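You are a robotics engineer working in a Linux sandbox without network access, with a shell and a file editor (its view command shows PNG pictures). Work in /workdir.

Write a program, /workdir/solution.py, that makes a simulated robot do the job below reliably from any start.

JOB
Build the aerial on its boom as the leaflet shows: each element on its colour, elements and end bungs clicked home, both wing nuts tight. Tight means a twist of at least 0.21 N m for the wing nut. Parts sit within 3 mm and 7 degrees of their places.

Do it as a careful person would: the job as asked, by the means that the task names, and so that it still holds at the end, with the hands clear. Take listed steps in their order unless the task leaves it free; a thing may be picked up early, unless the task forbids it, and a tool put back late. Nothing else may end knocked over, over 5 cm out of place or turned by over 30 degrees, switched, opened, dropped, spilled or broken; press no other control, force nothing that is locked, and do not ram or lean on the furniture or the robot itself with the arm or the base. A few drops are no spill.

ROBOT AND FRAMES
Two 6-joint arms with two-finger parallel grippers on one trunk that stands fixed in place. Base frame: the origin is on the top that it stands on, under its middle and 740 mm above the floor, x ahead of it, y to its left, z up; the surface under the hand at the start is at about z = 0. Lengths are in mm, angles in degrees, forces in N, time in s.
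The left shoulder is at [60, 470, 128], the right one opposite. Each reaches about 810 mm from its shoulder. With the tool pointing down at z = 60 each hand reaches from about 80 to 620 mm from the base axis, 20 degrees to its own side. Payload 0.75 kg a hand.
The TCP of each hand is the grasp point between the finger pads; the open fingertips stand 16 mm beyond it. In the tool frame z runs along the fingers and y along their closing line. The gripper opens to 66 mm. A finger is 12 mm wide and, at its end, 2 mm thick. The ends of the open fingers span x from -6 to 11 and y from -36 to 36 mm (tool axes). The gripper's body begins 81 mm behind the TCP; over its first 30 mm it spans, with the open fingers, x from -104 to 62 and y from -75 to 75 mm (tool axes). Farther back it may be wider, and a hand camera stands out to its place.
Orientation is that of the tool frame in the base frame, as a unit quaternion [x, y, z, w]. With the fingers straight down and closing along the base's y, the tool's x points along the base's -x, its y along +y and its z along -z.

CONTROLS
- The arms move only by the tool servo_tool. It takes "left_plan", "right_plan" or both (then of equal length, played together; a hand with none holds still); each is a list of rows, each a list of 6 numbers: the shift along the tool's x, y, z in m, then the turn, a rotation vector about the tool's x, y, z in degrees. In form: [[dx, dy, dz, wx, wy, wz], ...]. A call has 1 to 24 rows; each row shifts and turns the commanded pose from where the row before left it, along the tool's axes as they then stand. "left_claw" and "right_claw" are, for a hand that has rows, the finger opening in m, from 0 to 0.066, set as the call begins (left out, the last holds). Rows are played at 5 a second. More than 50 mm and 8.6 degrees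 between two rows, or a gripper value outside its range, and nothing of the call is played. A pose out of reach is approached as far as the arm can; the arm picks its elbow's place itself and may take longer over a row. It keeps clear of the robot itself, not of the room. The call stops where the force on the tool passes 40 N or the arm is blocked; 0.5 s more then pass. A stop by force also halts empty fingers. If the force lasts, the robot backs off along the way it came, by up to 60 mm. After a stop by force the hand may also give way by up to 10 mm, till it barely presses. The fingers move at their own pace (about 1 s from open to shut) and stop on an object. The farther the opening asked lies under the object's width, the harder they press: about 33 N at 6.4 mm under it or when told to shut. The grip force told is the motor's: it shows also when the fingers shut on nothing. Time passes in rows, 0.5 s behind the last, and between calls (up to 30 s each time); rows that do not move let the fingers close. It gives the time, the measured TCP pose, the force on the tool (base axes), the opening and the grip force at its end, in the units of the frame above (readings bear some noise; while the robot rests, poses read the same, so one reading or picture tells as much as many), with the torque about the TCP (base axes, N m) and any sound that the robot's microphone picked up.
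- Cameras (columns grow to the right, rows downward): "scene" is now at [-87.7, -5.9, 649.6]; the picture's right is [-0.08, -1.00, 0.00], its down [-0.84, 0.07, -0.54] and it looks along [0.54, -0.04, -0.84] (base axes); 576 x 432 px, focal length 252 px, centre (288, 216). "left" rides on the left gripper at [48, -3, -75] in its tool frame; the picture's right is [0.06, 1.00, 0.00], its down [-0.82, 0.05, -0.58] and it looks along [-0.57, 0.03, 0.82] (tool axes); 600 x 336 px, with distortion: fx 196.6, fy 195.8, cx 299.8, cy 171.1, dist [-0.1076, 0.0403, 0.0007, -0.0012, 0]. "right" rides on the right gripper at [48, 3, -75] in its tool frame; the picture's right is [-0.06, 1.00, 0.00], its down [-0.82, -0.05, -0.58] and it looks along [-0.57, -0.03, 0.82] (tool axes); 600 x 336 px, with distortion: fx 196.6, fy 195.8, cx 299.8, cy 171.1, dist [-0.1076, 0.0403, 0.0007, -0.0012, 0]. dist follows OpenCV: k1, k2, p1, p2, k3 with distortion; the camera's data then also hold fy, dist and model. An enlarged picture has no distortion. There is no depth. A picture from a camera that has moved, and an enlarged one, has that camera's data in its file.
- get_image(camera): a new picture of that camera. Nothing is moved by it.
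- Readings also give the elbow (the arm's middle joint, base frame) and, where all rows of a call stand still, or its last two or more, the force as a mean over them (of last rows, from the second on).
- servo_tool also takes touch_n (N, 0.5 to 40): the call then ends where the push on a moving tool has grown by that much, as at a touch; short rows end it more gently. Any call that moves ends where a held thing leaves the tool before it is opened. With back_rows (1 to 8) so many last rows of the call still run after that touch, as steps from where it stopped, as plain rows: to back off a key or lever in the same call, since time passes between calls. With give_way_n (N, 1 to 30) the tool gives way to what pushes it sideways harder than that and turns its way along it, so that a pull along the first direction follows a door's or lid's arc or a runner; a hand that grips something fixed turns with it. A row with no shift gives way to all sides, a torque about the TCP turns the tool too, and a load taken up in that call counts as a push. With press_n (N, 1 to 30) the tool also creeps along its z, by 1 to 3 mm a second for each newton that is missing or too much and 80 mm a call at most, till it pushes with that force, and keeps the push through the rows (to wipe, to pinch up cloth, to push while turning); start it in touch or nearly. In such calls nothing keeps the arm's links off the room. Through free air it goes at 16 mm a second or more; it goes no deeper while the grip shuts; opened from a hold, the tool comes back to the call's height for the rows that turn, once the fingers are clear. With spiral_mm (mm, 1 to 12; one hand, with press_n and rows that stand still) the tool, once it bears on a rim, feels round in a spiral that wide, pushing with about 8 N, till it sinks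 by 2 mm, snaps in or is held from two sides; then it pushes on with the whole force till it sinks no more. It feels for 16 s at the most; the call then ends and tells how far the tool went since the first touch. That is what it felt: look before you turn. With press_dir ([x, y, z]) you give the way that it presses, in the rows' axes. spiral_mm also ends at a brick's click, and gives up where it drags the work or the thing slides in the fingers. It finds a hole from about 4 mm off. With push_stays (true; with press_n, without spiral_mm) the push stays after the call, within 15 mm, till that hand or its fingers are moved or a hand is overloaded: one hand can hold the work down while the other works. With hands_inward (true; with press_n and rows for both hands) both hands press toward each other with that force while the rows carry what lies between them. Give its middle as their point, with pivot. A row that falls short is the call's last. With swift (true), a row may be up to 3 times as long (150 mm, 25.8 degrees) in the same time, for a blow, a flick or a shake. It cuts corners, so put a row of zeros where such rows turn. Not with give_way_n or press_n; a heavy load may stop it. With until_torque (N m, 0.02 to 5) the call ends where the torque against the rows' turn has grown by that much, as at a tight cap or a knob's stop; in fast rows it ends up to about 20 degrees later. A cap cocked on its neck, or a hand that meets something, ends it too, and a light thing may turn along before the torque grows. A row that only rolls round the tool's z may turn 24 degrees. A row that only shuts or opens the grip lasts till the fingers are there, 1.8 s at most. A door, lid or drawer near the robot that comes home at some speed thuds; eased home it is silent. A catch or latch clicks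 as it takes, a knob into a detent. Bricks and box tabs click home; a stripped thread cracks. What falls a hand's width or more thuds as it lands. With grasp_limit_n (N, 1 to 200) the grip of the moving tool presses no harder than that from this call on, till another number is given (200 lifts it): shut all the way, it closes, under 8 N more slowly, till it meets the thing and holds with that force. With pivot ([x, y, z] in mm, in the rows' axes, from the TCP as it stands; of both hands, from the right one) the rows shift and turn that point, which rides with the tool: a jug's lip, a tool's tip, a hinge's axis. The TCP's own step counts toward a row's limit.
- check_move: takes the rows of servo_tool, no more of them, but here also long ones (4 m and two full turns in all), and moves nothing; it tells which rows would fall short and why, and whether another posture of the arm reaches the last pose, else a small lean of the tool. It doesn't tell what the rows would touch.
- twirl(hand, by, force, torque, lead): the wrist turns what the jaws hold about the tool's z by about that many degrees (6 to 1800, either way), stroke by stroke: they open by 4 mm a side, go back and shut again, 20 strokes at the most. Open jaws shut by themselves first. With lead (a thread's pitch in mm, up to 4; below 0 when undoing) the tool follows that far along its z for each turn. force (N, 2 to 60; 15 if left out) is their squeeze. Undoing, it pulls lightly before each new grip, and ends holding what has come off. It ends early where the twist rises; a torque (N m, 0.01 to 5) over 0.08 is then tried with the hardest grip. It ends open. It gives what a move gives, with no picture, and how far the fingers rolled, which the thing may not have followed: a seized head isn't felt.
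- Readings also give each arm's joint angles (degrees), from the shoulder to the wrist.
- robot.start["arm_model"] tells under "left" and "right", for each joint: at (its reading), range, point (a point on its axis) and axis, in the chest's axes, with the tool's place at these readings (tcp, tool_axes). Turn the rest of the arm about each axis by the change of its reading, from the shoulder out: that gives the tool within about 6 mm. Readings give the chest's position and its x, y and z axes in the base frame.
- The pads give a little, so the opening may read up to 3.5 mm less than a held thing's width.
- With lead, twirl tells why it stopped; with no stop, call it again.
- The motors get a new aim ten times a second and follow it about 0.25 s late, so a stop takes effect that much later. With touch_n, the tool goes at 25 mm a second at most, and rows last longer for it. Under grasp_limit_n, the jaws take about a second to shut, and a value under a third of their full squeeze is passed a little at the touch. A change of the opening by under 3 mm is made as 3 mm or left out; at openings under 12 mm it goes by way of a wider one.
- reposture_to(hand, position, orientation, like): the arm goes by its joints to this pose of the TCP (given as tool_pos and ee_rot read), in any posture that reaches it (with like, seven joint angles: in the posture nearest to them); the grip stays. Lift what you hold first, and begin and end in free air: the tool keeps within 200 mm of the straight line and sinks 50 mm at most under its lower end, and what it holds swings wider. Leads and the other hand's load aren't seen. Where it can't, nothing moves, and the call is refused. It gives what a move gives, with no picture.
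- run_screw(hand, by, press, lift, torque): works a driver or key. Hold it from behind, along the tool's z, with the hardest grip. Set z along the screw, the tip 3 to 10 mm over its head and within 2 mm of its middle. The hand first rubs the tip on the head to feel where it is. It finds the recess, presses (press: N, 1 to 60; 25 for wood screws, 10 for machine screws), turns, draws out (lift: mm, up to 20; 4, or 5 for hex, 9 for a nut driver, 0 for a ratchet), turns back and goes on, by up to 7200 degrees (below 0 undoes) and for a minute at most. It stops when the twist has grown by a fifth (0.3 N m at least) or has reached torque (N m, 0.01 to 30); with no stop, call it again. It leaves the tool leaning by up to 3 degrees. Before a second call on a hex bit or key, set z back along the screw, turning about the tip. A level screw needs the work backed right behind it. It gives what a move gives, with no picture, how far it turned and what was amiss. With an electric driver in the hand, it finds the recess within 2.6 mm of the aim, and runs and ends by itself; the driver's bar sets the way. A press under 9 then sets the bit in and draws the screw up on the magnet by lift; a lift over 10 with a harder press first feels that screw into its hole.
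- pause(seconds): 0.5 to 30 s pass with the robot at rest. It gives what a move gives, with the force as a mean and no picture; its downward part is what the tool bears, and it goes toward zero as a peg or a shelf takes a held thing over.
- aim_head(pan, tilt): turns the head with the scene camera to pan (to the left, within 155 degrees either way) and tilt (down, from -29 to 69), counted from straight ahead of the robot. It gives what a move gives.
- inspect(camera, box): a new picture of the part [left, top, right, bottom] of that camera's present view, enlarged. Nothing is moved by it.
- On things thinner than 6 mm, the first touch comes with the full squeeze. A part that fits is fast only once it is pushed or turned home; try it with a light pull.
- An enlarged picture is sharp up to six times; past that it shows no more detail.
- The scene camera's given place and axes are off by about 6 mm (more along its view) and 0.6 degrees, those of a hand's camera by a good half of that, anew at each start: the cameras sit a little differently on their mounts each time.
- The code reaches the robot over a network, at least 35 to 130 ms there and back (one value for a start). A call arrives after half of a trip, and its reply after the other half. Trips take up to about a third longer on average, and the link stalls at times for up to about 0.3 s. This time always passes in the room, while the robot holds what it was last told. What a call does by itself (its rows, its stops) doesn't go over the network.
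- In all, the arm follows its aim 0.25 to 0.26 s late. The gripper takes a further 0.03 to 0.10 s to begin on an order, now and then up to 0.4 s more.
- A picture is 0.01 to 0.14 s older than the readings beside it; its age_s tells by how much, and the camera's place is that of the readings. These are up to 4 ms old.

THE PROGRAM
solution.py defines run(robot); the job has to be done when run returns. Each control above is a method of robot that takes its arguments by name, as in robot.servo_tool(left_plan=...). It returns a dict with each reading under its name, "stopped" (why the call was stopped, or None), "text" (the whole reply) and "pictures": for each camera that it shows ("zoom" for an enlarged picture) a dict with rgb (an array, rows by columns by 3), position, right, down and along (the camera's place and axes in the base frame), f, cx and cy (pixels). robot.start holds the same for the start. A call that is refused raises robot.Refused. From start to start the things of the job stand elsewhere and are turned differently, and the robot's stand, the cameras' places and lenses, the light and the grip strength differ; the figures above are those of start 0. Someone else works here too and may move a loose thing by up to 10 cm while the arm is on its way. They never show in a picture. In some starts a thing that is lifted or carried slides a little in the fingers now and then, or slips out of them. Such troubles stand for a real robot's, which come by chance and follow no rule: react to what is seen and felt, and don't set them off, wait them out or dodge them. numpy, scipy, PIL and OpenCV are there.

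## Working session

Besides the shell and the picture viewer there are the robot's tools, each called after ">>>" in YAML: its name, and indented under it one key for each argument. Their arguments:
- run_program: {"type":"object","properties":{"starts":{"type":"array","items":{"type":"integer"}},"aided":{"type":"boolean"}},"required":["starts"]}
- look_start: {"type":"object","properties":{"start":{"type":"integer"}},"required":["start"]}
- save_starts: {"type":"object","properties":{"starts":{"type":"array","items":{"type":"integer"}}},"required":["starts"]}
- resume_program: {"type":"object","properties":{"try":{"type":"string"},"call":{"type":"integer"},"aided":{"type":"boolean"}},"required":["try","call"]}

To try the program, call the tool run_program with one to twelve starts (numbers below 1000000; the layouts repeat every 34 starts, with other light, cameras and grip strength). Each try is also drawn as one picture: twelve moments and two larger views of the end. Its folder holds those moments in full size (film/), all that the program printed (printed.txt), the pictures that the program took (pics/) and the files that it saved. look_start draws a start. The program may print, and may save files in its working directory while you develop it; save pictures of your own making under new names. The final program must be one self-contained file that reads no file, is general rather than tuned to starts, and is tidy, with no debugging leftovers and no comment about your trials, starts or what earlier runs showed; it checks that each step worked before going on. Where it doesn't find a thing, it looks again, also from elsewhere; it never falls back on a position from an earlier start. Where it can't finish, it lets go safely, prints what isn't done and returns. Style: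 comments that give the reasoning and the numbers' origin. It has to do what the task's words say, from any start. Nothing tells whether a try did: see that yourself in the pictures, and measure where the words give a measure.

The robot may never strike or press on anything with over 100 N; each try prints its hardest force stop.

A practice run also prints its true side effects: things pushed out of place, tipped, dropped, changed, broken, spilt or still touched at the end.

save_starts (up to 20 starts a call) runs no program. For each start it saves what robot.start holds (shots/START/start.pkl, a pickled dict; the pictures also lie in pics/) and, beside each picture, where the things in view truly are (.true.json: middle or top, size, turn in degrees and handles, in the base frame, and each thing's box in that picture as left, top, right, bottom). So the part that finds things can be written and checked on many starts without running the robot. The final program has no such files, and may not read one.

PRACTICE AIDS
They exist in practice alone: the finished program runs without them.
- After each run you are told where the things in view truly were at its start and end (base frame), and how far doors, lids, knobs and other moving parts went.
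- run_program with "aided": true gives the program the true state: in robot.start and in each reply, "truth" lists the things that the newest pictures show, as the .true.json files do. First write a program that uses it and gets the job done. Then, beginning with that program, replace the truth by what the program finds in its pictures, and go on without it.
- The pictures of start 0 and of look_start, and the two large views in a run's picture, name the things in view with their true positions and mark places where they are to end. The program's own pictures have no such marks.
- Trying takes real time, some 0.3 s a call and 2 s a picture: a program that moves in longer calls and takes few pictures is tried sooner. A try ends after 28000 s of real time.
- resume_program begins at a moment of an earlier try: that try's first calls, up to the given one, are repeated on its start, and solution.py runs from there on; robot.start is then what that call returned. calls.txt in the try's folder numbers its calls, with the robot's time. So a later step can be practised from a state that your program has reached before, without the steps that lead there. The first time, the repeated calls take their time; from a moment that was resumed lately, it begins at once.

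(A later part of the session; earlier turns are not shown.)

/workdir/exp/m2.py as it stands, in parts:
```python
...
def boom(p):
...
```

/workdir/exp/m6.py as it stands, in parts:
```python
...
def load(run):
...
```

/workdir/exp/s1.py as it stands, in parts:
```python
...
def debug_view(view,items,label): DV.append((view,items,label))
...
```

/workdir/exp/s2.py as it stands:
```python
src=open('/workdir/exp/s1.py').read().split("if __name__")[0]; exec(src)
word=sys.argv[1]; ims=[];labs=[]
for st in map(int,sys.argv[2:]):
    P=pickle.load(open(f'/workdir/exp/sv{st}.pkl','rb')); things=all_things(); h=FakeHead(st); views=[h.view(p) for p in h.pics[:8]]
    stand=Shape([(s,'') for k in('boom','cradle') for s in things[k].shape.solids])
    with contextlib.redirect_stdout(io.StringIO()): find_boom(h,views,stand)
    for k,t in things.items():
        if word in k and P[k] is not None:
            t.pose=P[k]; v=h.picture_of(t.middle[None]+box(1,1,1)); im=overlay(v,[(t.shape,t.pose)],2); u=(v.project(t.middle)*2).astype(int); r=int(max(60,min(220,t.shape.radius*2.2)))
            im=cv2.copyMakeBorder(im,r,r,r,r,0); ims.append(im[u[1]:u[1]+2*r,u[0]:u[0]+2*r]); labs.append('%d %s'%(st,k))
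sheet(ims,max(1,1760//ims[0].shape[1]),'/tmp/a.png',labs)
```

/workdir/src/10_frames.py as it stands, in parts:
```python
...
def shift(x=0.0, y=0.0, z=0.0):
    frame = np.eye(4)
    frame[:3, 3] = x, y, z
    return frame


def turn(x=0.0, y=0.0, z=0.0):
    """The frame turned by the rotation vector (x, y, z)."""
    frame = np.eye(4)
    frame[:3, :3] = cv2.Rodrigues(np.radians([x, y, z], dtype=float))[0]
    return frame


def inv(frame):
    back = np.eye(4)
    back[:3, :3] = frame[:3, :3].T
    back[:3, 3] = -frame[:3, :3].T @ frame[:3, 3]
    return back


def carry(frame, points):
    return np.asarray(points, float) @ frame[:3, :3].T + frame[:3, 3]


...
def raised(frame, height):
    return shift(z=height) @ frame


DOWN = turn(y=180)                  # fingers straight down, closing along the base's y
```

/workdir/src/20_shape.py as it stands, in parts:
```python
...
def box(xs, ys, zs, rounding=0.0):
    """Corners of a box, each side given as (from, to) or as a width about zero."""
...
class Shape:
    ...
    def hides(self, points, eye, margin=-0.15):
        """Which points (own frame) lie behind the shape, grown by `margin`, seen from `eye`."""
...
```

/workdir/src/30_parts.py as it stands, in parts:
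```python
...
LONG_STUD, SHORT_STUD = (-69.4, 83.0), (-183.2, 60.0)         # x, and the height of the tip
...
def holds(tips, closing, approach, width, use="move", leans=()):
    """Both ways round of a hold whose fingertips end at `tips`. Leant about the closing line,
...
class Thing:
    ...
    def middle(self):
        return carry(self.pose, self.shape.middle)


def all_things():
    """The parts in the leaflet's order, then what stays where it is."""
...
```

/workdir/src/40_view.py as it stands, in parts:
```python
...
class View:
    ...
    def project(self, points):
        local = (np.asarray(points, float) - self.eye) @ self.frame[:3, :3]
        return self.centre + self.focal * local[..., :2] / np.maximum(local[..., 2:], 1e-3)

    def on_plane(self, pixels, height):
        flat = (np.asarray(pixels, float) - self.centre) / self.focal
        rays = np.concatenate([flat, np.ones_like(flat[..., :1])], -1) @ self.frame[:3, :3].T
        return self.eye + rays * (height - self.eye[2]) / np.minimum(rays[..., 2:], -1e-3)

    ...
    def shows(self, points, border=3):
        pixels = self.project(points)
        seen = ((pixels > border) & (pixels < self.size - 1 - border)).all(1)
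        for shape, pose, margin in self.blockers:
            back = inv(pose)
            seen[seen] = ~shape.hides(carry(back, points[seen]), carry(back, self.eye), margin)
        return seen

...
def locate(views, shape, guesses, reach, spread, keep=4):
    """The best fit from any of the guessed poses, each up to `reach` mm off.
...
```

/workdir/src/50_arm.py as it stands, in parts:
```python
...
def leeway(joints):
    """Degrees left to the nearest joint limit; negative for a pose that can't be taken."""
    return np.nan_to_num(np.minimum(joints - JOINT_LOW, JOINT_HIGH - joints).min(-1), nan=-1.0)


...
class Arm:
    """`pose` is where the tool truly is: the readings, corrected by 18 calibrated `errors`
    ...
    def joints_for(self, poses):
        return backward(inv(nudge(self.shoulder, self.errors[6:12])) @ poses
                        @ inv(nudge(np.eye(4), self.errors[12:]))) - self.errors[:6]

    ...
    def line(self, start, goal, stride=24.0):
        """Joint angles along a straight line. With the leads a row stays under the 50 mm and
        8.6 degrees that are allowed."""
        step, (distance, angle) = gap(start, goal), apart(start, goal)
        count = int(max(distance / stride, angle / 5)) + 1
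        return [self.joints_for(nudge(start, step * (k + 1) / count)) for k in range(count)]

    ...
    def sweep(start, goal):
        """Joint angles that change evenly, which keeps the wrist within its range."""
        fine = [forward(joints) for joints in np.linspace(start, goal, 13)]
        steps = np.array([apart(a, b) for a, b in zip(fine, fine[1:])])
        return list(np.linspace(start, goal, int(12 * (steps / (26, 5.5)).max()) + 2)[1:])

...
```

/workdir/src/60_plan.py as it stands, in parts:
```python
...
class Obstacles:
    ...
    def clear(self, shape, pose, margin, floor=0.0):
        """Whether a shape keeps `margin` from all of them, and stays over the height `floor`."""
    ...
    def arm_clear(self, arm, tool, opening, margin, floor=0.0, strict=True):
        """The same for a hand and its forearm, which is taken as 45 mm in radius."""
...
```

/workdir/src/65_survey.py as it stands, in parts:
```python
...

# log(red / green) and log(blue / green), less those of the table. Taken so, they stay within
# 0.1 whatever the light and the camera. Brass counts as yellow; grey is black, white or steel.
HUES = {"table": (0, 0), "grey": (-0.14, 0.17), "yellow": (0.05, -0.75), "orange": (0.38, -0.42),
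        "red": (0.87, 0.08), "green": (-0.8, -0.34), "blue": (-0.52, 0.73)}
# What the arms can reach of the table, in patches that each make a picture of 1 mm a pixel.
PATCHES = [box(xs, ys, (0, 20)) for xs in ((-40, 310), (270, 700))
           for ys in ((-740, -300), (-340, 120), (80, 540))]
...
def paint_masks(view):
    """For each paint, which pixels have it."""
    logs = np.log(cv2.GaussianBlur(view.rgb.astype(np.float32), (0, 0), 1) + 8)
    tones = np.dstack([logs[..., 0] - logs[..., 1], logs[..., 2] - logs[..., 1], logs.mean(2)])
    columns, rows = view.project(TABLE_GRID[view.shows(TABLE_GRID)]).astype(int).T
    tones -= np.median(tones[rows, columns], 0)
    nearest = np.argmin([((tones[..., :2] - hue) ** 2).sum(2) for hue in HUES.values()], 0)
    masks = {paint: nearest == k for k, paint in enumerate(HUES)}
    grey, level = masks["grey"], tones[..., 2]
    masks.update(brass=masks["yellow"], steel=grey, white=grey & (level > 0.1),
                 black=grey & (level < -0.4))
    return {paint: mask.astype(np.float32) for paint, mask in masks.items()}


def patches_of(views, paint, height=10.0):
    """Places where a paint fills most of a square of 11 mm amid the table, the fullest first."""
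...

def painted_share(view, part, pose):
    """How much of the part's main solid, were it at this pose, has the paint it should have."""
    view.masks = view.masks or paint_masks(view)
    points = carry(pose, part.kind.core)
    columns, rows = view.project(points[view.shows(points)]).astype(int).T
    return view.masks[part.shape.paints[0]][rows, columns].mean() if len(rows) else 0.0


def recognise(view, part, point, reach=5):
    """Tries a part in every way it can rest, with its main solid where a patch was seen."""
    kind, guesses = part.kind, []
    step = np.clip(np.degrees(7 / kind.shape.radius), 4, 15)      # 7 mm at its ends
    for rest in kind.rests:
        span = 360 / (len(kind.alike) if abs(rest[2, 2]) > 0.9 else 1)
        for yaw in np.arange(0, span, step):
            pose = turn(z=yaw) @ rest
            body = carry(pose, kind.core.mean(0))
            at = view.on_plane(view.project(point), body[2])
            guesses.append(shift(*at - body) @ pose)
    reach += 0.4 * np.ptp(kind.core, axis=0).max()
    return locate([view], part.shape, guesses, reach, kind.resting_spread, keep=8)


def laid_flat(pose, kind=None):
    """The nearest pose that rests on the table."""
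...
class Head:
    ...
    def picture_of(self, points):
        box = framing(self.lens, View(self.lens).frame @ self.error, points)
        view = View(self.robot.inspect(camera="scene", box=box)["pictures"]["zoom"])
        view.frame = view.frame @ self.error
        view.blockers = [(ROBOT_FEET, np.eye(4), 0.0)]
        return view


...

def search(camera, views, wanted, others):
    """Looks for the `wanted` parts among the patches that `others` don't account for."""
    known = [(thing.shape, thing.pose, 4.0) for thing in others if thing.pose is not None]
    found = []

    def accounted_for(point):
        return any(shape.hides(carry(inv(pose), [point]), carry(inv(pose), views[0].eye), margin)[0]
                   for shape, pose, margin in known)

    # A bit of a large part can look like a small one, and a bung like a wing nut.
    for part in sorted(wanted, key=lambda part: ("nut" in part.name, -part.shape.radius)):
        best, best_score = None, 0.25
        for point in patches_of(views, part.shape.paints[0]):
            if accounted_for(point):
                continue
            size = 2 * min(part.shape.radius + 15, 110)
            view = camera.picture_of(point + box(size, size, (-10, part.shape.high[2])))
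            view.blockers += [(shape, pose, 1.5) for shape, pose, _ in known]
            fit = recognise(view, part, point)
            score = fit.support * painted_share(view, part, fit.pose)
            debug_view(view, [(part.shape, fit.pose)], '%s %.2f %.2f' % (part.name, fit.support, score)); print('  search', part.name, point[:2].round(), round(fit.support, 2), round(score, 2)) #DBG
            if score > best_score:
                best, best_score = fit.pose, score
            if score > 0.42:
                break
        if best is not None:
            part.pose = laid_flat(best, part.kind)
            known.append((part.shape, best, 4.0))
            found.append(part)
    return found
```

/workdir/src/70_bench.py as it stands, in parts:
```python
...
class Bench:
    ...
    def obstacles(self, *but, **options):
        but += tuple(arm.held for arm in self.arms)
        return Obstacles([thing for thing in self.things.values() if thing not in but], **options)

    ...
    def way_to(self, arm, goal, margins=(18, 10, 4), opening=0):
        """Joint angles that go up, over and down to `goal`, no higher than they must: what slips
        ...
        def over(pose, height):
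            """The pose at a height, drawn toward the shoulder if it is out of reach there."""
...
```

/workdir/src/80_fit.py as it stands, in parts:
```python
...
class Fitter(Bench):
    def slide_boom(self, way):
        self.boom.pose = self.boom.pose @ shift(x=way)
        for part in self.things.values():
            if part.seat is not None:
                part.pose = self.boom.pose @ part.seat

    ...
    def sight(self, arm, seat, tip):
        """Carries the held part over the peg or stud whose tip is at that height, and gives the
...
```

```bash
cd /workdir && python3 - <<'E'
s=open('src/65_survey.py').read()
s=s.replace('''# log(red / green) and log(blue / green), less those of the table. Taken so, they stay within
# 0.1 whatever the light and the camera. Brass counts as yellow; grey is black, white or steel.
HUES = {"table": (0, 0), "grey": (-0.14, 0.17), "yellow": (0.05, -0.75), "orange": (0.38, -0.42),
        "red": (0.87, 0.08), "green": (-0.8, -0.34), "blue": (-0.52, 0.73)}
''','''# log(red / green) and log(blue / green), less those of the table. Taken so, they stay within
# 0.1 whatever the light and the camera, except that glare takes them up to 40% toward grey.
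HUES = {"table": (0, 0), "grey": (-0.15, 0.17), "yellow": (0.03, -0.85), "orange": (0.39, -0.47),
        "red": (0.87, 0.08), "green": (-0.8, -0.34), "blue": (-0.52, 0.73)}
HUE_OF = {"brass": "yellow", "steel": "grey", "white": "grey", "black": "grey"}
''')
s=s.replace('''    nearest = np.argmin([((tones[..., :2] - hue) ** 2).sum(2) for hue in HUES.values()], 0)
    masks = {paint: nearest == k for k, paint in enumerate(HUES)}
    grey, level = masks["grey"], tones[..., 2]
    masks.update(brass=masks["yellow"], steel=grey, white=grey & (level > 0.1),
                 black=grey & (level < -0.4))
''','''    hues = np.array(list(HUES.values()), np.float32)
    paled = np.vstack([hues[:2], 0.7 * hues[2:] + 0.3 * hues[1]])
    nearest = np.argmin([((tones[..., :2] - hue) ** 2).sum(2) for hue in (*hues, *paled)], 0)
    masks = {hue: nearest % len(hues) == k for k, hue in enumerate(HUES)}
    masks.update({paint: masks[hue] for paint, hue in HUE_OF.items()})
    masks.update(white=masks["grey"] & (tones[..., 2] > 0.1),
                 black=masks["grey"] & (tones[..., 2] < -0.4))
''')
a=s.index('def painted_share'); b=s.index('def recognise')
s=s[:a]+'''def painted_share(views, part, pose):
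    """How much of the part's main solid, were it at this pose, has the hue it should have.

    None if less than a quarter of it would be in sight."""
    points, paint, samples = carry(pose, part.kind.core), part.shape.paints[0], []
    for view in views:
        view.masks = view.masks or paint_masks(view)
        columns, rows = view.project(points[view.shows(points)]).astype(int).T
        samples.append(view.masks[HUE_OF.get(paint, paint)][rows, columns])
    samples = max(samples, key=len)
    return samples.mean() if len(samples) > len(points) / 4 else None


'''+s[b:]
s=s.replace('''    return locate([view], part.shape, guesses, reach, kind.resting_spread, keep=8)
''','''    fit = locate([view], part.shape, guesses, reach, kind.resting_spread, keep=8)
    # With its turn known, a second look sorts out the near ties between parallel edges.
    again = locate([view], part.shape, [laid_flat(fit.pose, kind)], 14, kind.resting_spread)
    return max(fit, again, key=lambda fit: fit.support)
''')
a=s.index('def search')
s=s[:a]+'''def search(camera, views, wanted, others):
    """Looks for the `wanted` parts among the patches that `others` don't account for."""
    known = [(thing.shape, thing.pose) for thing in others if thing.pose is not None]
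    found = []

    def accounted_for(point):
        return any(shape.hides(carry(inv(pose), [point]), carry(inv(pose), views[0].eye), 4.0)[0]
                   for shape, pose in known)

    # A bit of a large part can look like a small one, and a bung like a wing nut.
    for part in sorted(wanted, key=lambda part: ("nut" in part.name, -part.shape.radius)):
        best, best_score = None, 0.36       # true fits score over 0.45, chance ones under 0.3
        for point in patches_of(views, part.shape.paints[0]):
            if accounted_for(point):
                continue
            size = 2 * min(part.shape.radius + 15, 110)
            view = camera.picture_of(point + box(size, size, (-10, part.shape.high[2])))
            view.blockers += [(shape, pose, 1.5) for shape, pose in known]
            fit = recognise(view, part, point)
            score = fit.support * (painted_share([view], part, fit.pose) or 0)
            debug_view(view, [(part.shape, fit.pose)], '%s %.2f %.2f' % (part.name, fit.support, score)); print('  search', part.name, point[:2].round(), round(fit.support, 2), round(score, 2)) #DBG
            if score > best_score:
                best, best_score = fit.pose, score
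            if score > 0.55:
                break
        if best is not None:
            part.pose = laid_flat(best, part.kind)
            seen = views[0].on_plane(views[0].project(carry(best, part.shape.middle)), part.middle[2])
            part.pose = shift(*seen - part.middle) @ part.pose
            known.append((part.shape, best))
            found.append(part)
    return found
'''
open('src/65_survey.py','w').write(s)
E
cat > tools/sv.sh <<'E'
#!/bin/bash
cd /workdir; export OMP_NUM_THREADS=1 OPENBLAS_NUM_THREADS=1
(python3 exp/s1.py 0 1 2 3 4 5 6 7 8 9 > /tmp/o1.txt 2>&1 &  python3 exp/s1.py 10 11 12 13 14 15 16 17 18 19 > /tmp/o2.txt 2>&1; wait); cat /tmp/o1.txt /tmp/o2.txt
E
chmod +x tools/sv.sh; tools/sv.sh; python3 - <<'E'
import re,collections
for st in range(20):
    D=collections.defaultdict(list)
    for l in open(f'/tmp/sv{st}.txt'):
        m=re.match(r'\s+search (.*) \[.*\] (\S+) (\S+)',l)
        if m: D[m[1]].append(float(m[3]))
    print(st,' '.join('%s %.2f/%.2f'%(k.replace('first ','1').replace('second ','2')[:3],max(v),sorted(v+[0])[-2]) for k,v in D.items()))
E
```

```text
0 39s 69 pics stand 0.72 leaflet 0.96 0.54 missing [] boom [ 372. -100.]
1 27s 33 pics stand 0.73 leaflet 0.98 0.48 missing [] boom [380.  -7.]
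    {'first bun': 0.5, 'second bu': 0.8, 'red eleme': 2.6, 'yellow el': 1.4, 'green ele': 0.6, 'blue elem': 2.0, 'white ele': 2.2, 'dipole': 1.8, 'block': 1.5, 'cover': 0.6, 'reflector': 1.8, 'first nut': 2.1, 'second nu': 1.8, 'boom': 0.0, 'cradle': 0.0, 'leaflet': 5.6}
2 24s 33 pics stand 0.69 leaflet 0.96 0.52 missing [] boom [327. -68.]
3 17s 19 pics stand 0.70 leaflet 0.99 0.45 missing [] boom [379. -52.]
4 20s 26 pics stand 0.66 leaflet 0.88 0.45 missing [] boom [381. -15.]
5 25s 33 pics stand 0.70 leaflet 0.98 0.47 missing [] boom [369.  -4.]
6 43s 72 pics stand 0.72 leaflet 0.97 0.48 missing [] boom [ 369. -111.]
    {'first bun': 1.2, 'second bu': 1.1, 'red eleme': 0.6, 'yellow el': 0.3, 'green ele': 0.3, 'blue elem': 1.5, 'white ele': 1.0, 'dipole': 1.8, 'block': 1.1, 'cover': 1.0, 'reflector': 1.3, 'first nut': 3.6, 'second nu': 0.8, 'boom': 0.0, 'cradle': 0.0, 'leaflet': 2.6}
7 33s 35 pics stand 0.70 leaflet 0.98 0.48 missing [] boom [319.  26.]
8 27s 35 pics stand 0.71 leaflet 0.99 0.5  missing ['second nut'] boom [273. -10.]
9 28s 34 pics stand 0.66 leaflet 1.0 0.44  missing [] boom [378.  -1.]
10 15s 18 pics stand 0.72 leaflet 0.99 0.43 missing [] boom [368. -57.]
11 30s 58 pics stand 0.70 leaflet 0.97 0.53 missing [] boom [ 368. -100.]
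12 19s 26 pics stand 0.71 leaflet 0.96 0.49 missing [] boom [325.  38.]
13 26s 28 pics stand 0.73 leaflet 0.97 0.49 missing [] boom [335. -66.]
14 42s 60 pics stand 0.69 leaflet 0.99 0.5  missing ['blue element'] boom [375. -97.]
15 22s 33 pics stand 0.72 leaflet 0.98 0.51 missing [] boom [280. -63.]
    {'first bun': 1.0, 'second bu': 0.9, 'red eleme': 0.4, 'yellow el': 0.7, 'green ele': 0.7, 'blue elem': 0.8, 'white ele': 0.2, 'dipole': 2.4, 'block': 0.9, 'cover': 0.9, 'reflector': 2.4, 'first nut': 1.5, 'second nu': 1.3, 'boom': 0.0, 'cradle': 0.0, 'leaflet': 3.6}
16 37s 36 pics stand 0.72 leaflet 0.99 0.5  missing [] boom [366.  -4.]
    {'first bun': 1.1, 'second bu': 1.3, 'red eleme': 2.0, 'yellow el': 0.3, 'green ele': 1.7, 'blue elem': 2.4, 'white ele': 1.6, 'dipole': 1.5, 'block': 0.9, 'cover': 0.6, 'reflector': 3.0, 'first nut': 1.4, 'second nu': 1.1, 'boom': 0.0, 'cradle': 0.0, 'leaflet': 2.0}
17 23s 43 pics stand 0.72 leaflet 0.98 0.55 missing [] boom [ 378. -125.]
    {'first bun': 0.8, 'second bu': 4.3, 'red eleme': 1.9, 'yellow el': 1.8, 'green ele': 1.6, 'blue elem': 2.7, 'white ele': 1.3, 'dipole': 1.4, 'block': 2.0, 'cover': 1.1, 'reflector': 1.3, 'first nut': 1.4, 'second nu': 0.7, 'boom': 0.0, 'cradle': 0.0, 'leaflet': 5.4}
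18 28s 42 pics stand 0.73 leaflet 0.99 0.47 missing [] boom [375. -72.]
19 43s 58 pics stand 0.71 leaflet 0.97 0.49 missing [] boom [ 380. -110.]
    {'first bun': 1.1, 'second bu': 0.7, 'red eleme': 0.6, 'yellow el': 0.5, 'green ele': 1.0, 'blue elem': 2.7, 'white ele': 1.4, 'dipole': 0.5, 'block': 1.6, 'cover': 0.5, 'reflector': 1.8, 'first nut': 1.4, 'second nu': 3.4, 'boom': 0.0, 'cradle': 0.0, 'leaflet': 5.0}
0 ref 0.59/0.23 dip 0.55/0.15 red 0.63/0.00 yel 0.64/0.00 gre 0.62/0.00 blu 0.58/0.00 whi 0.61/0.00 cov 0.86/0.00 blo 0.78/0.00 1bu 0.63/0.23 2bu 0.78/0.24 1nu 0.64/0.48 2nu 0.48/0.34
1 ref 0.66/0.19 dip 0.50/0.02 red 0.57/0.00 yel 0.56/0.16 gre 0.60/0.00 blu 0.49/0.00 whi 0.52/0.09 cov 0.85/0.00 blo 0.78/0.00 1bu 0.77/0.00 2bu 0.80/0.00 1nu 0.49/0.49 2nu 0.49/0.22
2 ref 0.54/0.39 dip 0.55/0.10 red 0.59/0.00 yel 0.57/0.22 gre 0.58/0.00 blu 0.67/0.00 whi 0.61/0.00 cov 0.81/0.00 blo 0.75/0.00 1bu 0.70/0.25 2bu 0.68/0.25 1nu 0.58/0.42 2nu 0.55/0.42
3 ref 0.59/0.17 dip 0.57/0.00 red 0.58/0.00 yel 0.58/0.26 gre 0.56/0.00 blu 0.62/0.00 whi 0.59/0.00 cov 0.82/0.00 blo 0.77/0.00 1bu 0.74/0.00 2bu 0.66/0.00 1nu 0.56/0.14 2nu 0.60/0.14
4 ref 0.57/0.23 dip 0.47/0.05 red 0.55/0.00 yel 0.56/0.00 gre 0.54/0.00 blu 0.59/0.00 whi 0.57/0.00 cov 0.84/0.00 blo 0.80/0.00 1bu 0.58/0.00 2bu 0.53/0.01 1nu 0.45/0.40 2nu 0.40/0.24
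5 ref 0.62/0.17 dip 0.58/0.12 red 0.57/0.00 yel 0.57/0.23 gre 0.55/0.00 blu 0.60/0.00 whi 0.49/0.09 cov 0.88/0.00 blo 0.79/0.00 1bu 0.61/0.23 2bu 0.72/0.23 1nu 0.58/0.45 2nu 0.45/0.33
6 ref 0.59/0.11 dip 0.52/0.13 red 0.59/0.00 yel 0.57/0.24 gre 0.56/0.00 blu 0.61/0.00 whi 0.51/0.10 cov 0.85/0.00 blo 0.78/0.00 1bu 0.67/0.25 2bu 0.69/0.25 1nu 0.50/0.43 2nu 0.43/0.30
7 ref 0.46/0.45 dip 0.55/0.02 red 0.55/0.04 yel 0.61/0.00 gre 0.53/0.05 blu 0.53/0.01 whi 0.63/0.00 cov 0.78/0.40 blo 0.77/0.00 1bu 0.68/0.00 2bu 0.75/0.00 1nu 0.64/0.18 2nu 0.59/0.18
8 ref 0.44/0.42 dip 0.44/0.07 red 0.64/0.00 yel 0.53/0.23 gre 0.60/0.00 blu 0.63/0.00 whi 0.57/0.00 cov 0.88/0.00 blo 0.73/0.00 1bu 0.68/0.40 2bu 0.71/0.40 1nu 0.59/0.31 2nu 0.34/0.31
9 ref 0.53/0.52 dip 0.55/0.00 red 0.60/0.00 yel 0.65/0.00 gre 0.54/0.00 blu 0.59/0.00 whi 0.54/0.34 cov 0.90/0.35 blo 0.75/0.00 1bu 0.73/0.00 2bu 0.70/0.00 1nu 0.45/0.42 2nu 0.42/0.20
10 ref 0.55/0.19 dip 0.59/0.00 red 0.66/0.00 yel 0.67/0.00 gre 0.57/0.00 blu 0.63/0.00 whi 0.63/0.00 cov 0.87/0.00 blo 0.80/0.00 1bu 0.67/0.00 2bu 0.69/0.00 1nu 0.56/0.14 2nu 0.56/0.14
11 ref 0.56/0.54 dip 0.61/0.00 red 0.60/0.00 yel 0.59/0.35 gre 0.68/0.00 blu 0.64/0.00 whi 0.59/0.00 cov 0.83/0.00 blo 0.85/0.00 1bu 0.70/0.30 2bu 0.65/0.30 1nu 0.53/0.46 2nu 0.46/0.30
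12 ref 0.65/0.19 dip 0.59/0.00 red 0.60/0.00 yel 0.65/0.00 gre 0.52/0.00 blu 0.52/0.00 whi 0.59/0.00 cov 0.91/0.39 blo 0.70/0.00 1bu 0.71/0.00 2bu 0.74/0.00 1nu 0.57/0.54 2nu 0.54/0.21
13 ref 0.49/0.48 dip 0.57/0.00 red 0.58/0.00 yel 0.48/0.22 gre 0.53/0.00 blu 0.49/0.03 whi 0.50/0.11 cov 0.87/0.00 blo 0.80/0.00 1bu 0.76/0.00 2bu 0.67/0.00 1nu 0.52/0.41 2nu 0.41/0.23
14 ref 0.54/0.53 dip 0.58/0.10 red 0.60/0.00 yel 0.57/0.00 gre 0.62/0.00 blu 0.00/0.00 whi 0.58/0.00 cov 0.89/0.00 blo 0.71/0.00 1bu 0.74/0.27 2bu 0.70/0.27 1nu 0.52/0.44 2nu 0.44/0.37
15 ref 0.72/0.15 dip 0.59/0.13 red 0.52/0.00 yel 0.58/0.00 gre 0.53/0.04 blu 0.55/0.00 whi 0.60/0.00 cov 0.89/0.00 blo 0.86/0.00 1bu 0.69/0.30 2bu 0.78/0.30 1nu 0.52/0.48 2nu 0.48/0.29
16 ref 0.57/0.54 dip 0.50/0.50 red 0.66/0.00 yel 0.64/0.21 gre 0.57/0.00 blu 0.54/0.00 whi 0.60/0.00 cov 0.89/0.00 blo 0.79/0.00 1bu 0.76/0.44 2bu 0.77/0.44 1nu 0.65/0.51 2nu 0.51/0.36
17 ref 0.72/0.19 dip 0.59/0.00 red 0.60/0.00 yel 0.55/0.21 gre 0.68/0.00 blu 0.58/0.00 whi 0.63/0.00 cov 0.86/0.00 blo 0.82/0.00 1bu 0.58/0.28 2bu 0.62/0.28 1nu 0.67/0.44 2nu 0.44/0.19
18 ref 0.66/0.20 dip 0.51/0.11 red 0.58/0.00 yel 0.61/0.19 gre 0.60/0.00 blu 0.62/0.00 whi 0.55/0.54 cov 0.86/0.00 blo 0.78/0.00 1bu 0.79/0.22 2bu 0.67/0.22 1nu 0.57/0.42 2nu 0.42/0.33
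19 ref 0.52/0.41 dip 0.47/0.13 red 0.58/0.00 yel 0.56/0.18 gre 0.56/0.00 blu 0.59/0.00 whi 0.55/0.00 cov 0.87/0.00 blo 0.80/0.00 1bu 0.78/0.17 2bu 0.61/0.17 1nu 0.54/0.46 2nu 0.46/0.00
```

```bash
cd /workdir && python3 exp/s2.py nut $(seq 0 19); grep -h "second nut" /tmp/sv{0,2,8,14,16}.txt | awk '$NF>0.29'; grep -h "first bung" /tmp/sv{8,16}.txt | awk '$NF>0.29'; grep white /tmp/sv18.txt
```

```text
  search second nut [ 506. -739.] 0.34 0.34
  search second nut [  37. -707.] 0.33 0.33
  search second nut [  27. -735.] 0.33 0.33
  search second nut [ 514. -293.] 0.53 0.48
  search second nut [ 467. -716.] 0.35 0.35
  search second nut [  51. -722.] 0.34 0.34
  search second nut [  47. -736.] 0.42 0.42
  search second nut [252. -25.] 0.56 0.55
  search second nut [ 35. 202.] 0.34 0.31
  search second nut [ 187. -484.] 0.53 0.34
  search second nut [  29. -738.] 0.35 0.35
  search second nut [ 492. -732.] 0.35 0.35
  search second nut [ 223. -549.] 0.5 0.37
  search second nut [ 237. -542.] 0.55 0.44
  search second nut [469. 373.] 0.4 0.36
  search second nut [ 306. -151.] 0.51 0.51
  search first bung [ 20. 197.] 0.33 0.31
  search first bung [ 35. 202.] 0.4 0.4
  search first bung [115. -47.] 0.68 0.68
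  search first bung [469. 373.] 0.44 0.44
  search first bung [237. 116.] 0.76 0.76
  search white element [ 217. -423.] 0.55 0.55
  search white element [ 233. -363.] 0.21 0.06
  search white element [ 208. -480.] 0.2 0.07
  search white element [ 226. -393.] 0.4 0.4
  search white element [ 305. -203.] 0.15 0.1
  search white element [ 287. -213.] 0.16 0.11
  search white element [ 213. -451.] 0.54 0.54
```

View /tmp/a.png

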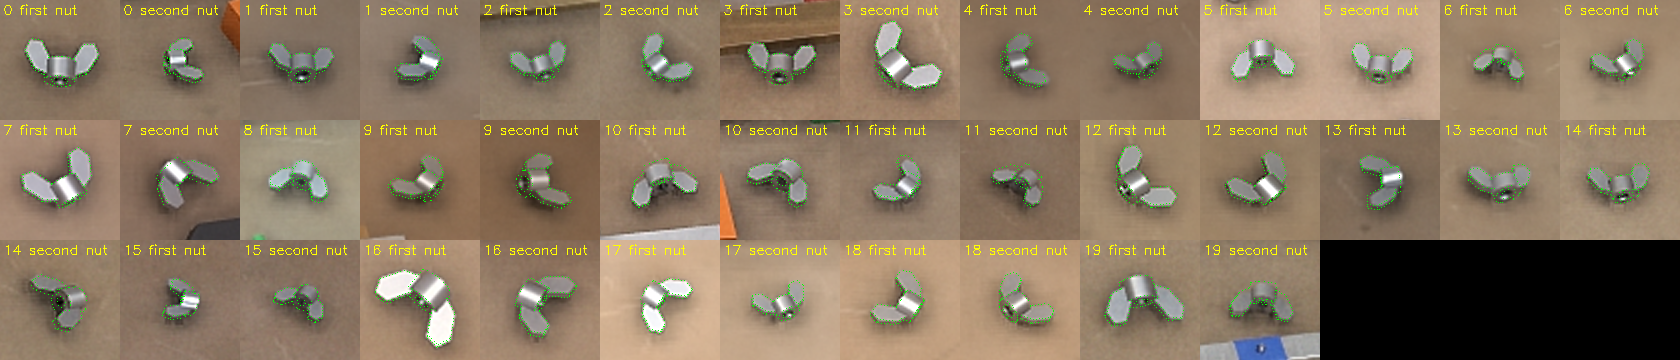

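```bash
cd /workdir && python3 - <<'E'
import pickle,numpy as np
np.set_printoptions(precision=0,suppress=True,linewidth=200)
for st in range(20):
    s=pickle.load(open(f'shots/{st}/start.pkl','rb')); print(st,np.array(s['left_tool_pos']),np.array(s['right_tool_pos']),s['left_gripper_width'],np.array(s['left_ee_rot']).round(2).tolist(),s['head pan, tilt'])
E
head -3 runs/024_start19/calls.txt; tail -2 runs/024_start19/calls.txt; ls -l --time-style=full-iso runs/024_start19/v001.jpg runs/024_start19/state*.pkl | awk '{print $7,$9}'; grep -c inspect runs/024_start19/calls.txt; cat runs/035_start19/printed.txt | tail -30
```

```text
0 [336. 113. 242.] [ 270. -107.  286.] 66.0 [0.0, 1.0, 0.0, -0.0] [-4.7, 57.5]
1 [306. 179. 268.] [ 339. -103.  266.] 66.0 [0.0, 1.0, 0.0, -0.0] [-4.4, 53.1]
2 [324. 146. 284.] [ 329. -132.  242.] 66.0 [0.0, 1.0, 0.0, -0.0] [-6.9, 65.5]
3 [303. 185. 303.] [ 324. -143.  276.] 66.0 [0.0, 1.0, 0.0, -0.0] [-9.7, 63.6]
4 [308. 175. 243.] [ 336. -112.  242.] 66.0 [0.0, 1.0, 0.0, -0.0] [0.6, 57.3]
5 [287. 208. 313.] [283. -62. 274.] 65.9 [0.0, 1.0, 0.0, -0.0] [9.9, 65.6]
6 [342.  95. 264.] [ 304. -183.  277.] 66.0 [0.0, 1.0, 0.0, -0.0] [-2.7, 55.6]
7 [322. 147. 243.] [ 322. -149.  242.] 66.0 [0.0, 1.0, 0.0, -0.0] [-2.8, 64.0]
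8 [377. 344. 274.] [290. -10. 244.] 66.1 [0.0, 1.0, 0.0, -0.0] [2.8, 66.2]
9 [315. 163. 266.] [ 335. -115.  242.] 65.9 [0.0, 1.0, 0.0, -0.0] [-1.6, 61.6]
10 [304. 182. 243.] [ 325. -140.  242.] 65.9 [0.0, 1.0, 0.0, -0.0] [-5.3, 60.0]
11 [322. 148. 243.] [ 319. -155.  273.] 65.9 [0.0, 1.0, 0.0, -0.0] [-6.9, 52.1]
12 [354. 289. 279.] [350. -56. 240.] 66.0 [0.0, 1.0, 0.0, -0.0] [3.2, 58.0]
13 [306. 179. 243.] [ 337. -109.  242.] 66.0 [0.0, 1.0, 0.0, -0.0] [-8.2, 60.2]
14 [349.  62. 241.] [ 342. -242.  264.] 66.0 [0.0, 1.0, 0.0, -0.0] [-2.7, 60.6]
15 [332. 126. 266.] [ 328. -134.  242.] 66.0 [0.0, 1.0, 0.01, -0.0] [-5.9, 62.9]
16 [319. 154. 243.] [ 334. -118.  242.] 65.9 [0.0, 1.0, 0.0, -0.0] [-7.8, 56.9]
17 [335. 115. 243.] [ 325. -142.  268.] 66.0 [0.0, 1.0, 0.0, -0.0] [-15.9, 54.6]
18 [313. 167. 243.] [342. -94. 242.] 66.0 [0.0, 1.0, 0.0, -0.0] [1.5, 56.3]
19 [282.  70. 276.] [ 322. -148.  242.] 66.0 [0.0, 1.0, 0.0, -0.0] [-5.3, 57.6]
1 3.4 s pause
2 8.8 s servo_tool
3 10.0 s servo_tool
269 540.3 s inspect
270 540.5 s get_image
17:58:12.426622397 runs/024_start19/state144.pkl
17:58:46.820864028 runs/024_start19/state172.pkl
17:59:56.229808153 runs/024_start19/state235.pkl
18:00:36.083139038 runs/024_start19/state270.pkl
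17:56:28.907744915 runs/024_start19/state71.pkl
17:55:39.475300708 runs/024_start19/v001.jpg
59
second nut right 19 move [ 140. -110.]
[v1]  spot second nut 0.61 [-2.81  1.73  1.74 -0.49  0.43 -0.12]
[v2]  spot second nut 0.64 [-0.34  0.48  0.3   0.15  0.18  0.06]
  closed 7.1 8.2 [-0.79 -0.63 -1.15 -0.15 -0.02 -0.15]
  grip second nut 0.66 0.69 [-0.94 -0.47  0.2   0.66  1.12  1.47] [-0.96 -0.67 -0.03  1.03  0.78  0.89] 7.1
[v3]  grip second nut 0.64 0.63 [ 0.28 -0.18  0.48  0.05  1.23  1.01] [ 0.23 -0.42  0.39 -0.25  1.05  0.07] 6.9
[v4][v5]  spot second nut 0.62 [ 1.21 -0.6   2.86  0.41  0.36  0.02]
second nut left 0 mount mount
[v6]  spot second nut 0.6 [ 0.41 -4.03  0.4   0.16  0.52 -0.35]
[v7]  spot second nut 0.68 [ 0.29 -0.47  1.36 -0.65  0.01  0.21]
  closed 12.4 13.6 [ 0.22 -0.61  0.73 -0.23 -0.05 -0.  ]
  grip second nut 0.63 0.64 [-0.75  0.08  0.69 -0.13  0.04 -0.01] [-0.76  0.12  0.71 -0.27  0.08 -0.04] 12.4
[v8]Traceback (most recent call last):
  File "<frozen runpy>", line 203, in _run_module_as_main
  File "<frozen runpy>", line 88, in _run_code
  File "solution.py", line 1829, in run
    b.slip_on(arm,local,60,0); b.let_go(arm,25); p.seat=local; save_state(b,robot); tell(robot,'nut','boom',cam=arm.side)
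    ~~~~~~~~~^^^^^^^^^^^^^^^^
  File "solution.py", line 1535, in slip_on
    place = self.peck(arm, self.sight(arm, seat, tip), tip - roof - seat[2, 3], 4)
                           ~~~~~~~~~~^^^^^^^^^^^^^^^^
  File "solution.py", line 1495, in sight
    self.travel(arm, shift(*aside) @ tool)
    ~~~~~~~~~~~^^^^^^^^^^^^^^^^^^^^^^^^^^^
  File "solution.py", line 1266, in travel
    raise Trouble("no clear way for the %s hand" % arm.side)
<run_path>.Trouble: no clear way for the left hand
```

```bash
cd /workdir && cat > exp/off.py <<'E'
"""offline helpers: a bench without robot"""
exec(open('/workdir/tools/dev.py').read())
def debug_view(*a): pass
def fake_arm(side,errors=None):
    a=Arm.__new__(Arm); a.side=side; a.sign=1 if side=='left' else -1; a.shoulder=shift(60,470*a.sign,128.1); a.errors=np.zeros(18) if errors is None else errors
    a.held=a.grip=None; a.opening=66; a.width=0; a.joints=a.joints_for(shift(250,470*a.sign,300)@DOWN); return a
def load_offline(path,cls):
    T,A,n=pickle.load(open(path,'rb'))[:3]; things=all_things()
    for k,(p,s) in T.items(): things[k].pose,things[k].seat=p,s
    b=cls.__new__(cls); b.things,b.boom,b.cradle=things,things['boom'],things['cradle']; b.arms=[]; b.parts=list(things.values())[:13]
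    for d in A:
        a=Arm.__new__(Arm); a.__dict__.update(d); a.held=things.get(a.held); b.arms.append(a)
    return b
E
cat > /tmp/t.py <<'E'
exec(open('/workdir/exp/off.py').read())
b=load_offline('/workdir/runs/024_start19/state270.pkl',Screwer); b.things['reflector'].seat[2,3]=36; b.slide_boom(0)
arm=b.arms[0]; p=b.things['second nut']; arm.held=p; arm.grip=inv(p.kind.holds[0].tool); ob=b.obstacles()
for yaw in range(0,360,30):
    seat=shift(SHORT_STUD[0],0,53)@turn(z=yaw); over=raised(seat,69-53); tool=b.boom.pose@over@inv(arm.grip); aside=shift(*tool[:3,:2]@(-32,8)*(1,1,0))@tool
    print(yaw,arm.joints_for(aside),[[m for m in(0.5,2,4,6,9) if ob.arm_clear(arm,t,23,m)][-1:] for t in(aside,tool,raised(tool,-16))],ob.clear(p.shape,aside@arm.grip,.5),(inv(b.boom.pose)@tool)[0,0].round(1))
E
python3 /tmp/t.py
```

```text
0 [-52.22  40.48  54.77  -1.85  84.79  35.63] [[], [9], [4]] False -1.0
30 [-50.25  41.51  52.91  -1.88  85.71   7.61] [[], [2], []] True -0.9
60 [-48.32  40.03  55.62  -1.95  84.58 -20.46] [[], [], []] True -0.5
90 [-46.87  36.65  61.66  -2.05  81.96 -48.99] [[6], [0.5], []] True -0.0
120 [-46.28  32.51  68.91  -2.16  78.86 -78.37] [[9], [], []] True 0.5
150 [ -46.81   28.67   75.45   -2.25   76.11 -108.86] [[9], [6], []] True 0.9
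180 [ -48.41   26.03   79.84   -2.28   74.26 -140.44] [[9], [9], [6]] True 1.0
210 [ -50.66   25.2    81.18   -2.25   73.63 -172.69] [[], [], []] True 0.9
240 [-52.83  26.4   79.21  -2.16  74.32 155.1 ] [[9], [], []] True 0.5
270 [-54.25  29.32  74.32  -2.04  76.25 123.65] [[], [0.5], []] True 0.0
300 [-54.56  33.28  67.52  -1.94  79.09  93.31] [[], [], []] True -0.5
330 [-53.79  37.37  60.33  -1.87  82.24  64.06] [[], [2], []] False -0.9
```

```bash
cd /workdir && tail -3 runs/035_start19/log.txt | cut -c1-330; cat >> /tmp/t.py <<'E'
import re
l=[l for l in open('/workdir/runs/035_start19/log.txt') if 'left_plan' in l][-1]; q=np.array(re.search(r'q=\[(.*?)\]',l)[1].split(),float); print(q)
for hn in (0,):
  arm.joints=arm.joints_for(shift(140,-110,79)@turn(z=0)@DOWN); arm.opening=12.4
  for yaw0 in range(0,360,60):
    arm.joints=arm.joints_for(shift(140,-110,79)@turn(z=yaw0)@DOWN)
    seat=shift(SHORT_STUD[0],0,53)@turn(z=180); over=raised(seat,69-53); tool=b.boom.pose@over@inv(arm.grip); aside=shift(*tool[:3,:2]@(-32,8)*(1,1,0))@tool
    w=b.way_to(arm,aside); print(arm.joints,None if w is None else len(w))
E
python3 /tmp/t.py | tail -7
```

```text
#312 servo_tool {'left_plan': 6} t=632 p=[158.4 -99.3  38. ] q=[  79.2   53.7    0.    40.1    2.9   85.8 -158.6] F=[-1.3  4.1 -1.3] T=[-0.1  -0.06  0.  ] w=12.4 g=32 | 
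#313 servo_tool {'left_plan': 8} t=635 p=[ 159.9 -100.    99.8] q=[  79.2   53.2    0.    29.4    2.6   95.9 -158.6] F=[-1.2  7.6 -1.9] T=[-0.11  0.   -0.04] w=12.4 g=33 | 
#314 inspect {'camera': 'left', 'box': [129, 64, 471, 255]} | 
[  79.2   53.2    0.    29.4    2.6   95.9 -158.6]
[-81.48  57.63  24.11  -1.74  98.51 -83.61] None
[ -81.5    56.48   26.35   -1.86   97.27 -143.65] None
[-81.64  56.13  27.04  -1.79  96.75 156.22] None
[-81.76  56.83  25.68  -1.6   97.39  96.12] None
[-81.73  58.03  23.31  -1.48  98.69  36.17] None
[-81.59  58.5   22.39  -1.55  99.32 -23.69] None
```

```bash
cd /workdir && cat >> /tmp/t.py <<'E'
start=arm.pose; print('j goal',arm.joints_for(aside),aside[:3,3])
for h in (60,95,130,165,200):
    up=raised(aside,max(0,h-aside[2,3])); fall=arm.line(up,aside)
    print(h,[(ob.arm_clear(arm,t,12,.5,.5,strict=False),ob.clear(p.shape,t@arm.grip,.5,.5)) for t in map(arm.pose_at,fall)], leeway(arm.joints_for(raised(start,max(0,h-start[2,3])))))
    s0=raised(start,max(0,h-start[2,3]))
    for share in np.arange(0,.3,.02):
        via=shift(*share*(arm.shoulder-start)[:3,3]*(1,1,0))@s0
        if leeway(arm.joints_for(via))>-2: break
    ac=arm.sweep(arm.joints_for(via),arm.joints_for(up))
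    print('   ',share,''.join('%d'%(ob.arm_clear(arm,t,12,4,4,strict=False)+2*ob.clear(p.shape,t@arm.grip,4,4)) for t in map(arm.pose_at,ac)),leeway(np.array(arm.line(start,via))))
E
python3 /tmp/t.py | tail -11
```

```text
[  79.2   53.2    0.    29.4    2.6   95.9 -158.6]
[-81.48  57.63  24.11  -1.74  98.51 -83.61] None
[ -81.5    56.48   26.35   -1.86   97.27 -143.65] None
[-81.64  56.13  27.04  -1.79  96.75 156.22] None
[-81.76  56.83  25.68  -1.6   97.39  96.12] None
[-81.73  58.03  23.31  -1.48  98.69  36.17] None
[-81.59  58.5   22.39  -1.55  99.32 -23.69] None
j goal [ -48.41   26.03   79.84   -2.28   74.26 -140.44] [370.   108.43  88.  ]
60 [(np.True_, True)] 1.3920842685935106
    0.0 3333333333333333222000023333 [1.39]
95 [(np.True_, True)] -1.0
numpy/linalg/_linalg.py:2431: RuntimeWarning: invalid value encountered in det
  r = _umath_linalg.det(a, signature=signature)
Traceback (most recent call last):
  File "/tmp/t.py", line 23, in <module>
    ac=arm.sweep(arm.joints_for(via),arm.joints_for(up))
  File "/workdir/src/50_arm.py", line 142, in sweep
    steps = np.array([apart(a, b) for a, b in zip(fine, fine[1:])])
                      ~~~~~^^^^^^
  File "/workdir/src/10_frames.py", line 45, in apart
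    step = gap(frame, goal)
  File "/workdir/src/10_frames.py", line 32, in gap
    rotation = Rotation.from_matrix(goal[:3, :3] @ frame[:3, :3].T)
  File "scipy/spatial/transform/_rotation.pyx", line 1159, in scipy.spatial.transform._rotation.Rotation.from_matrix
numpy.linalg.LinAlgError: SVD did not converge
```

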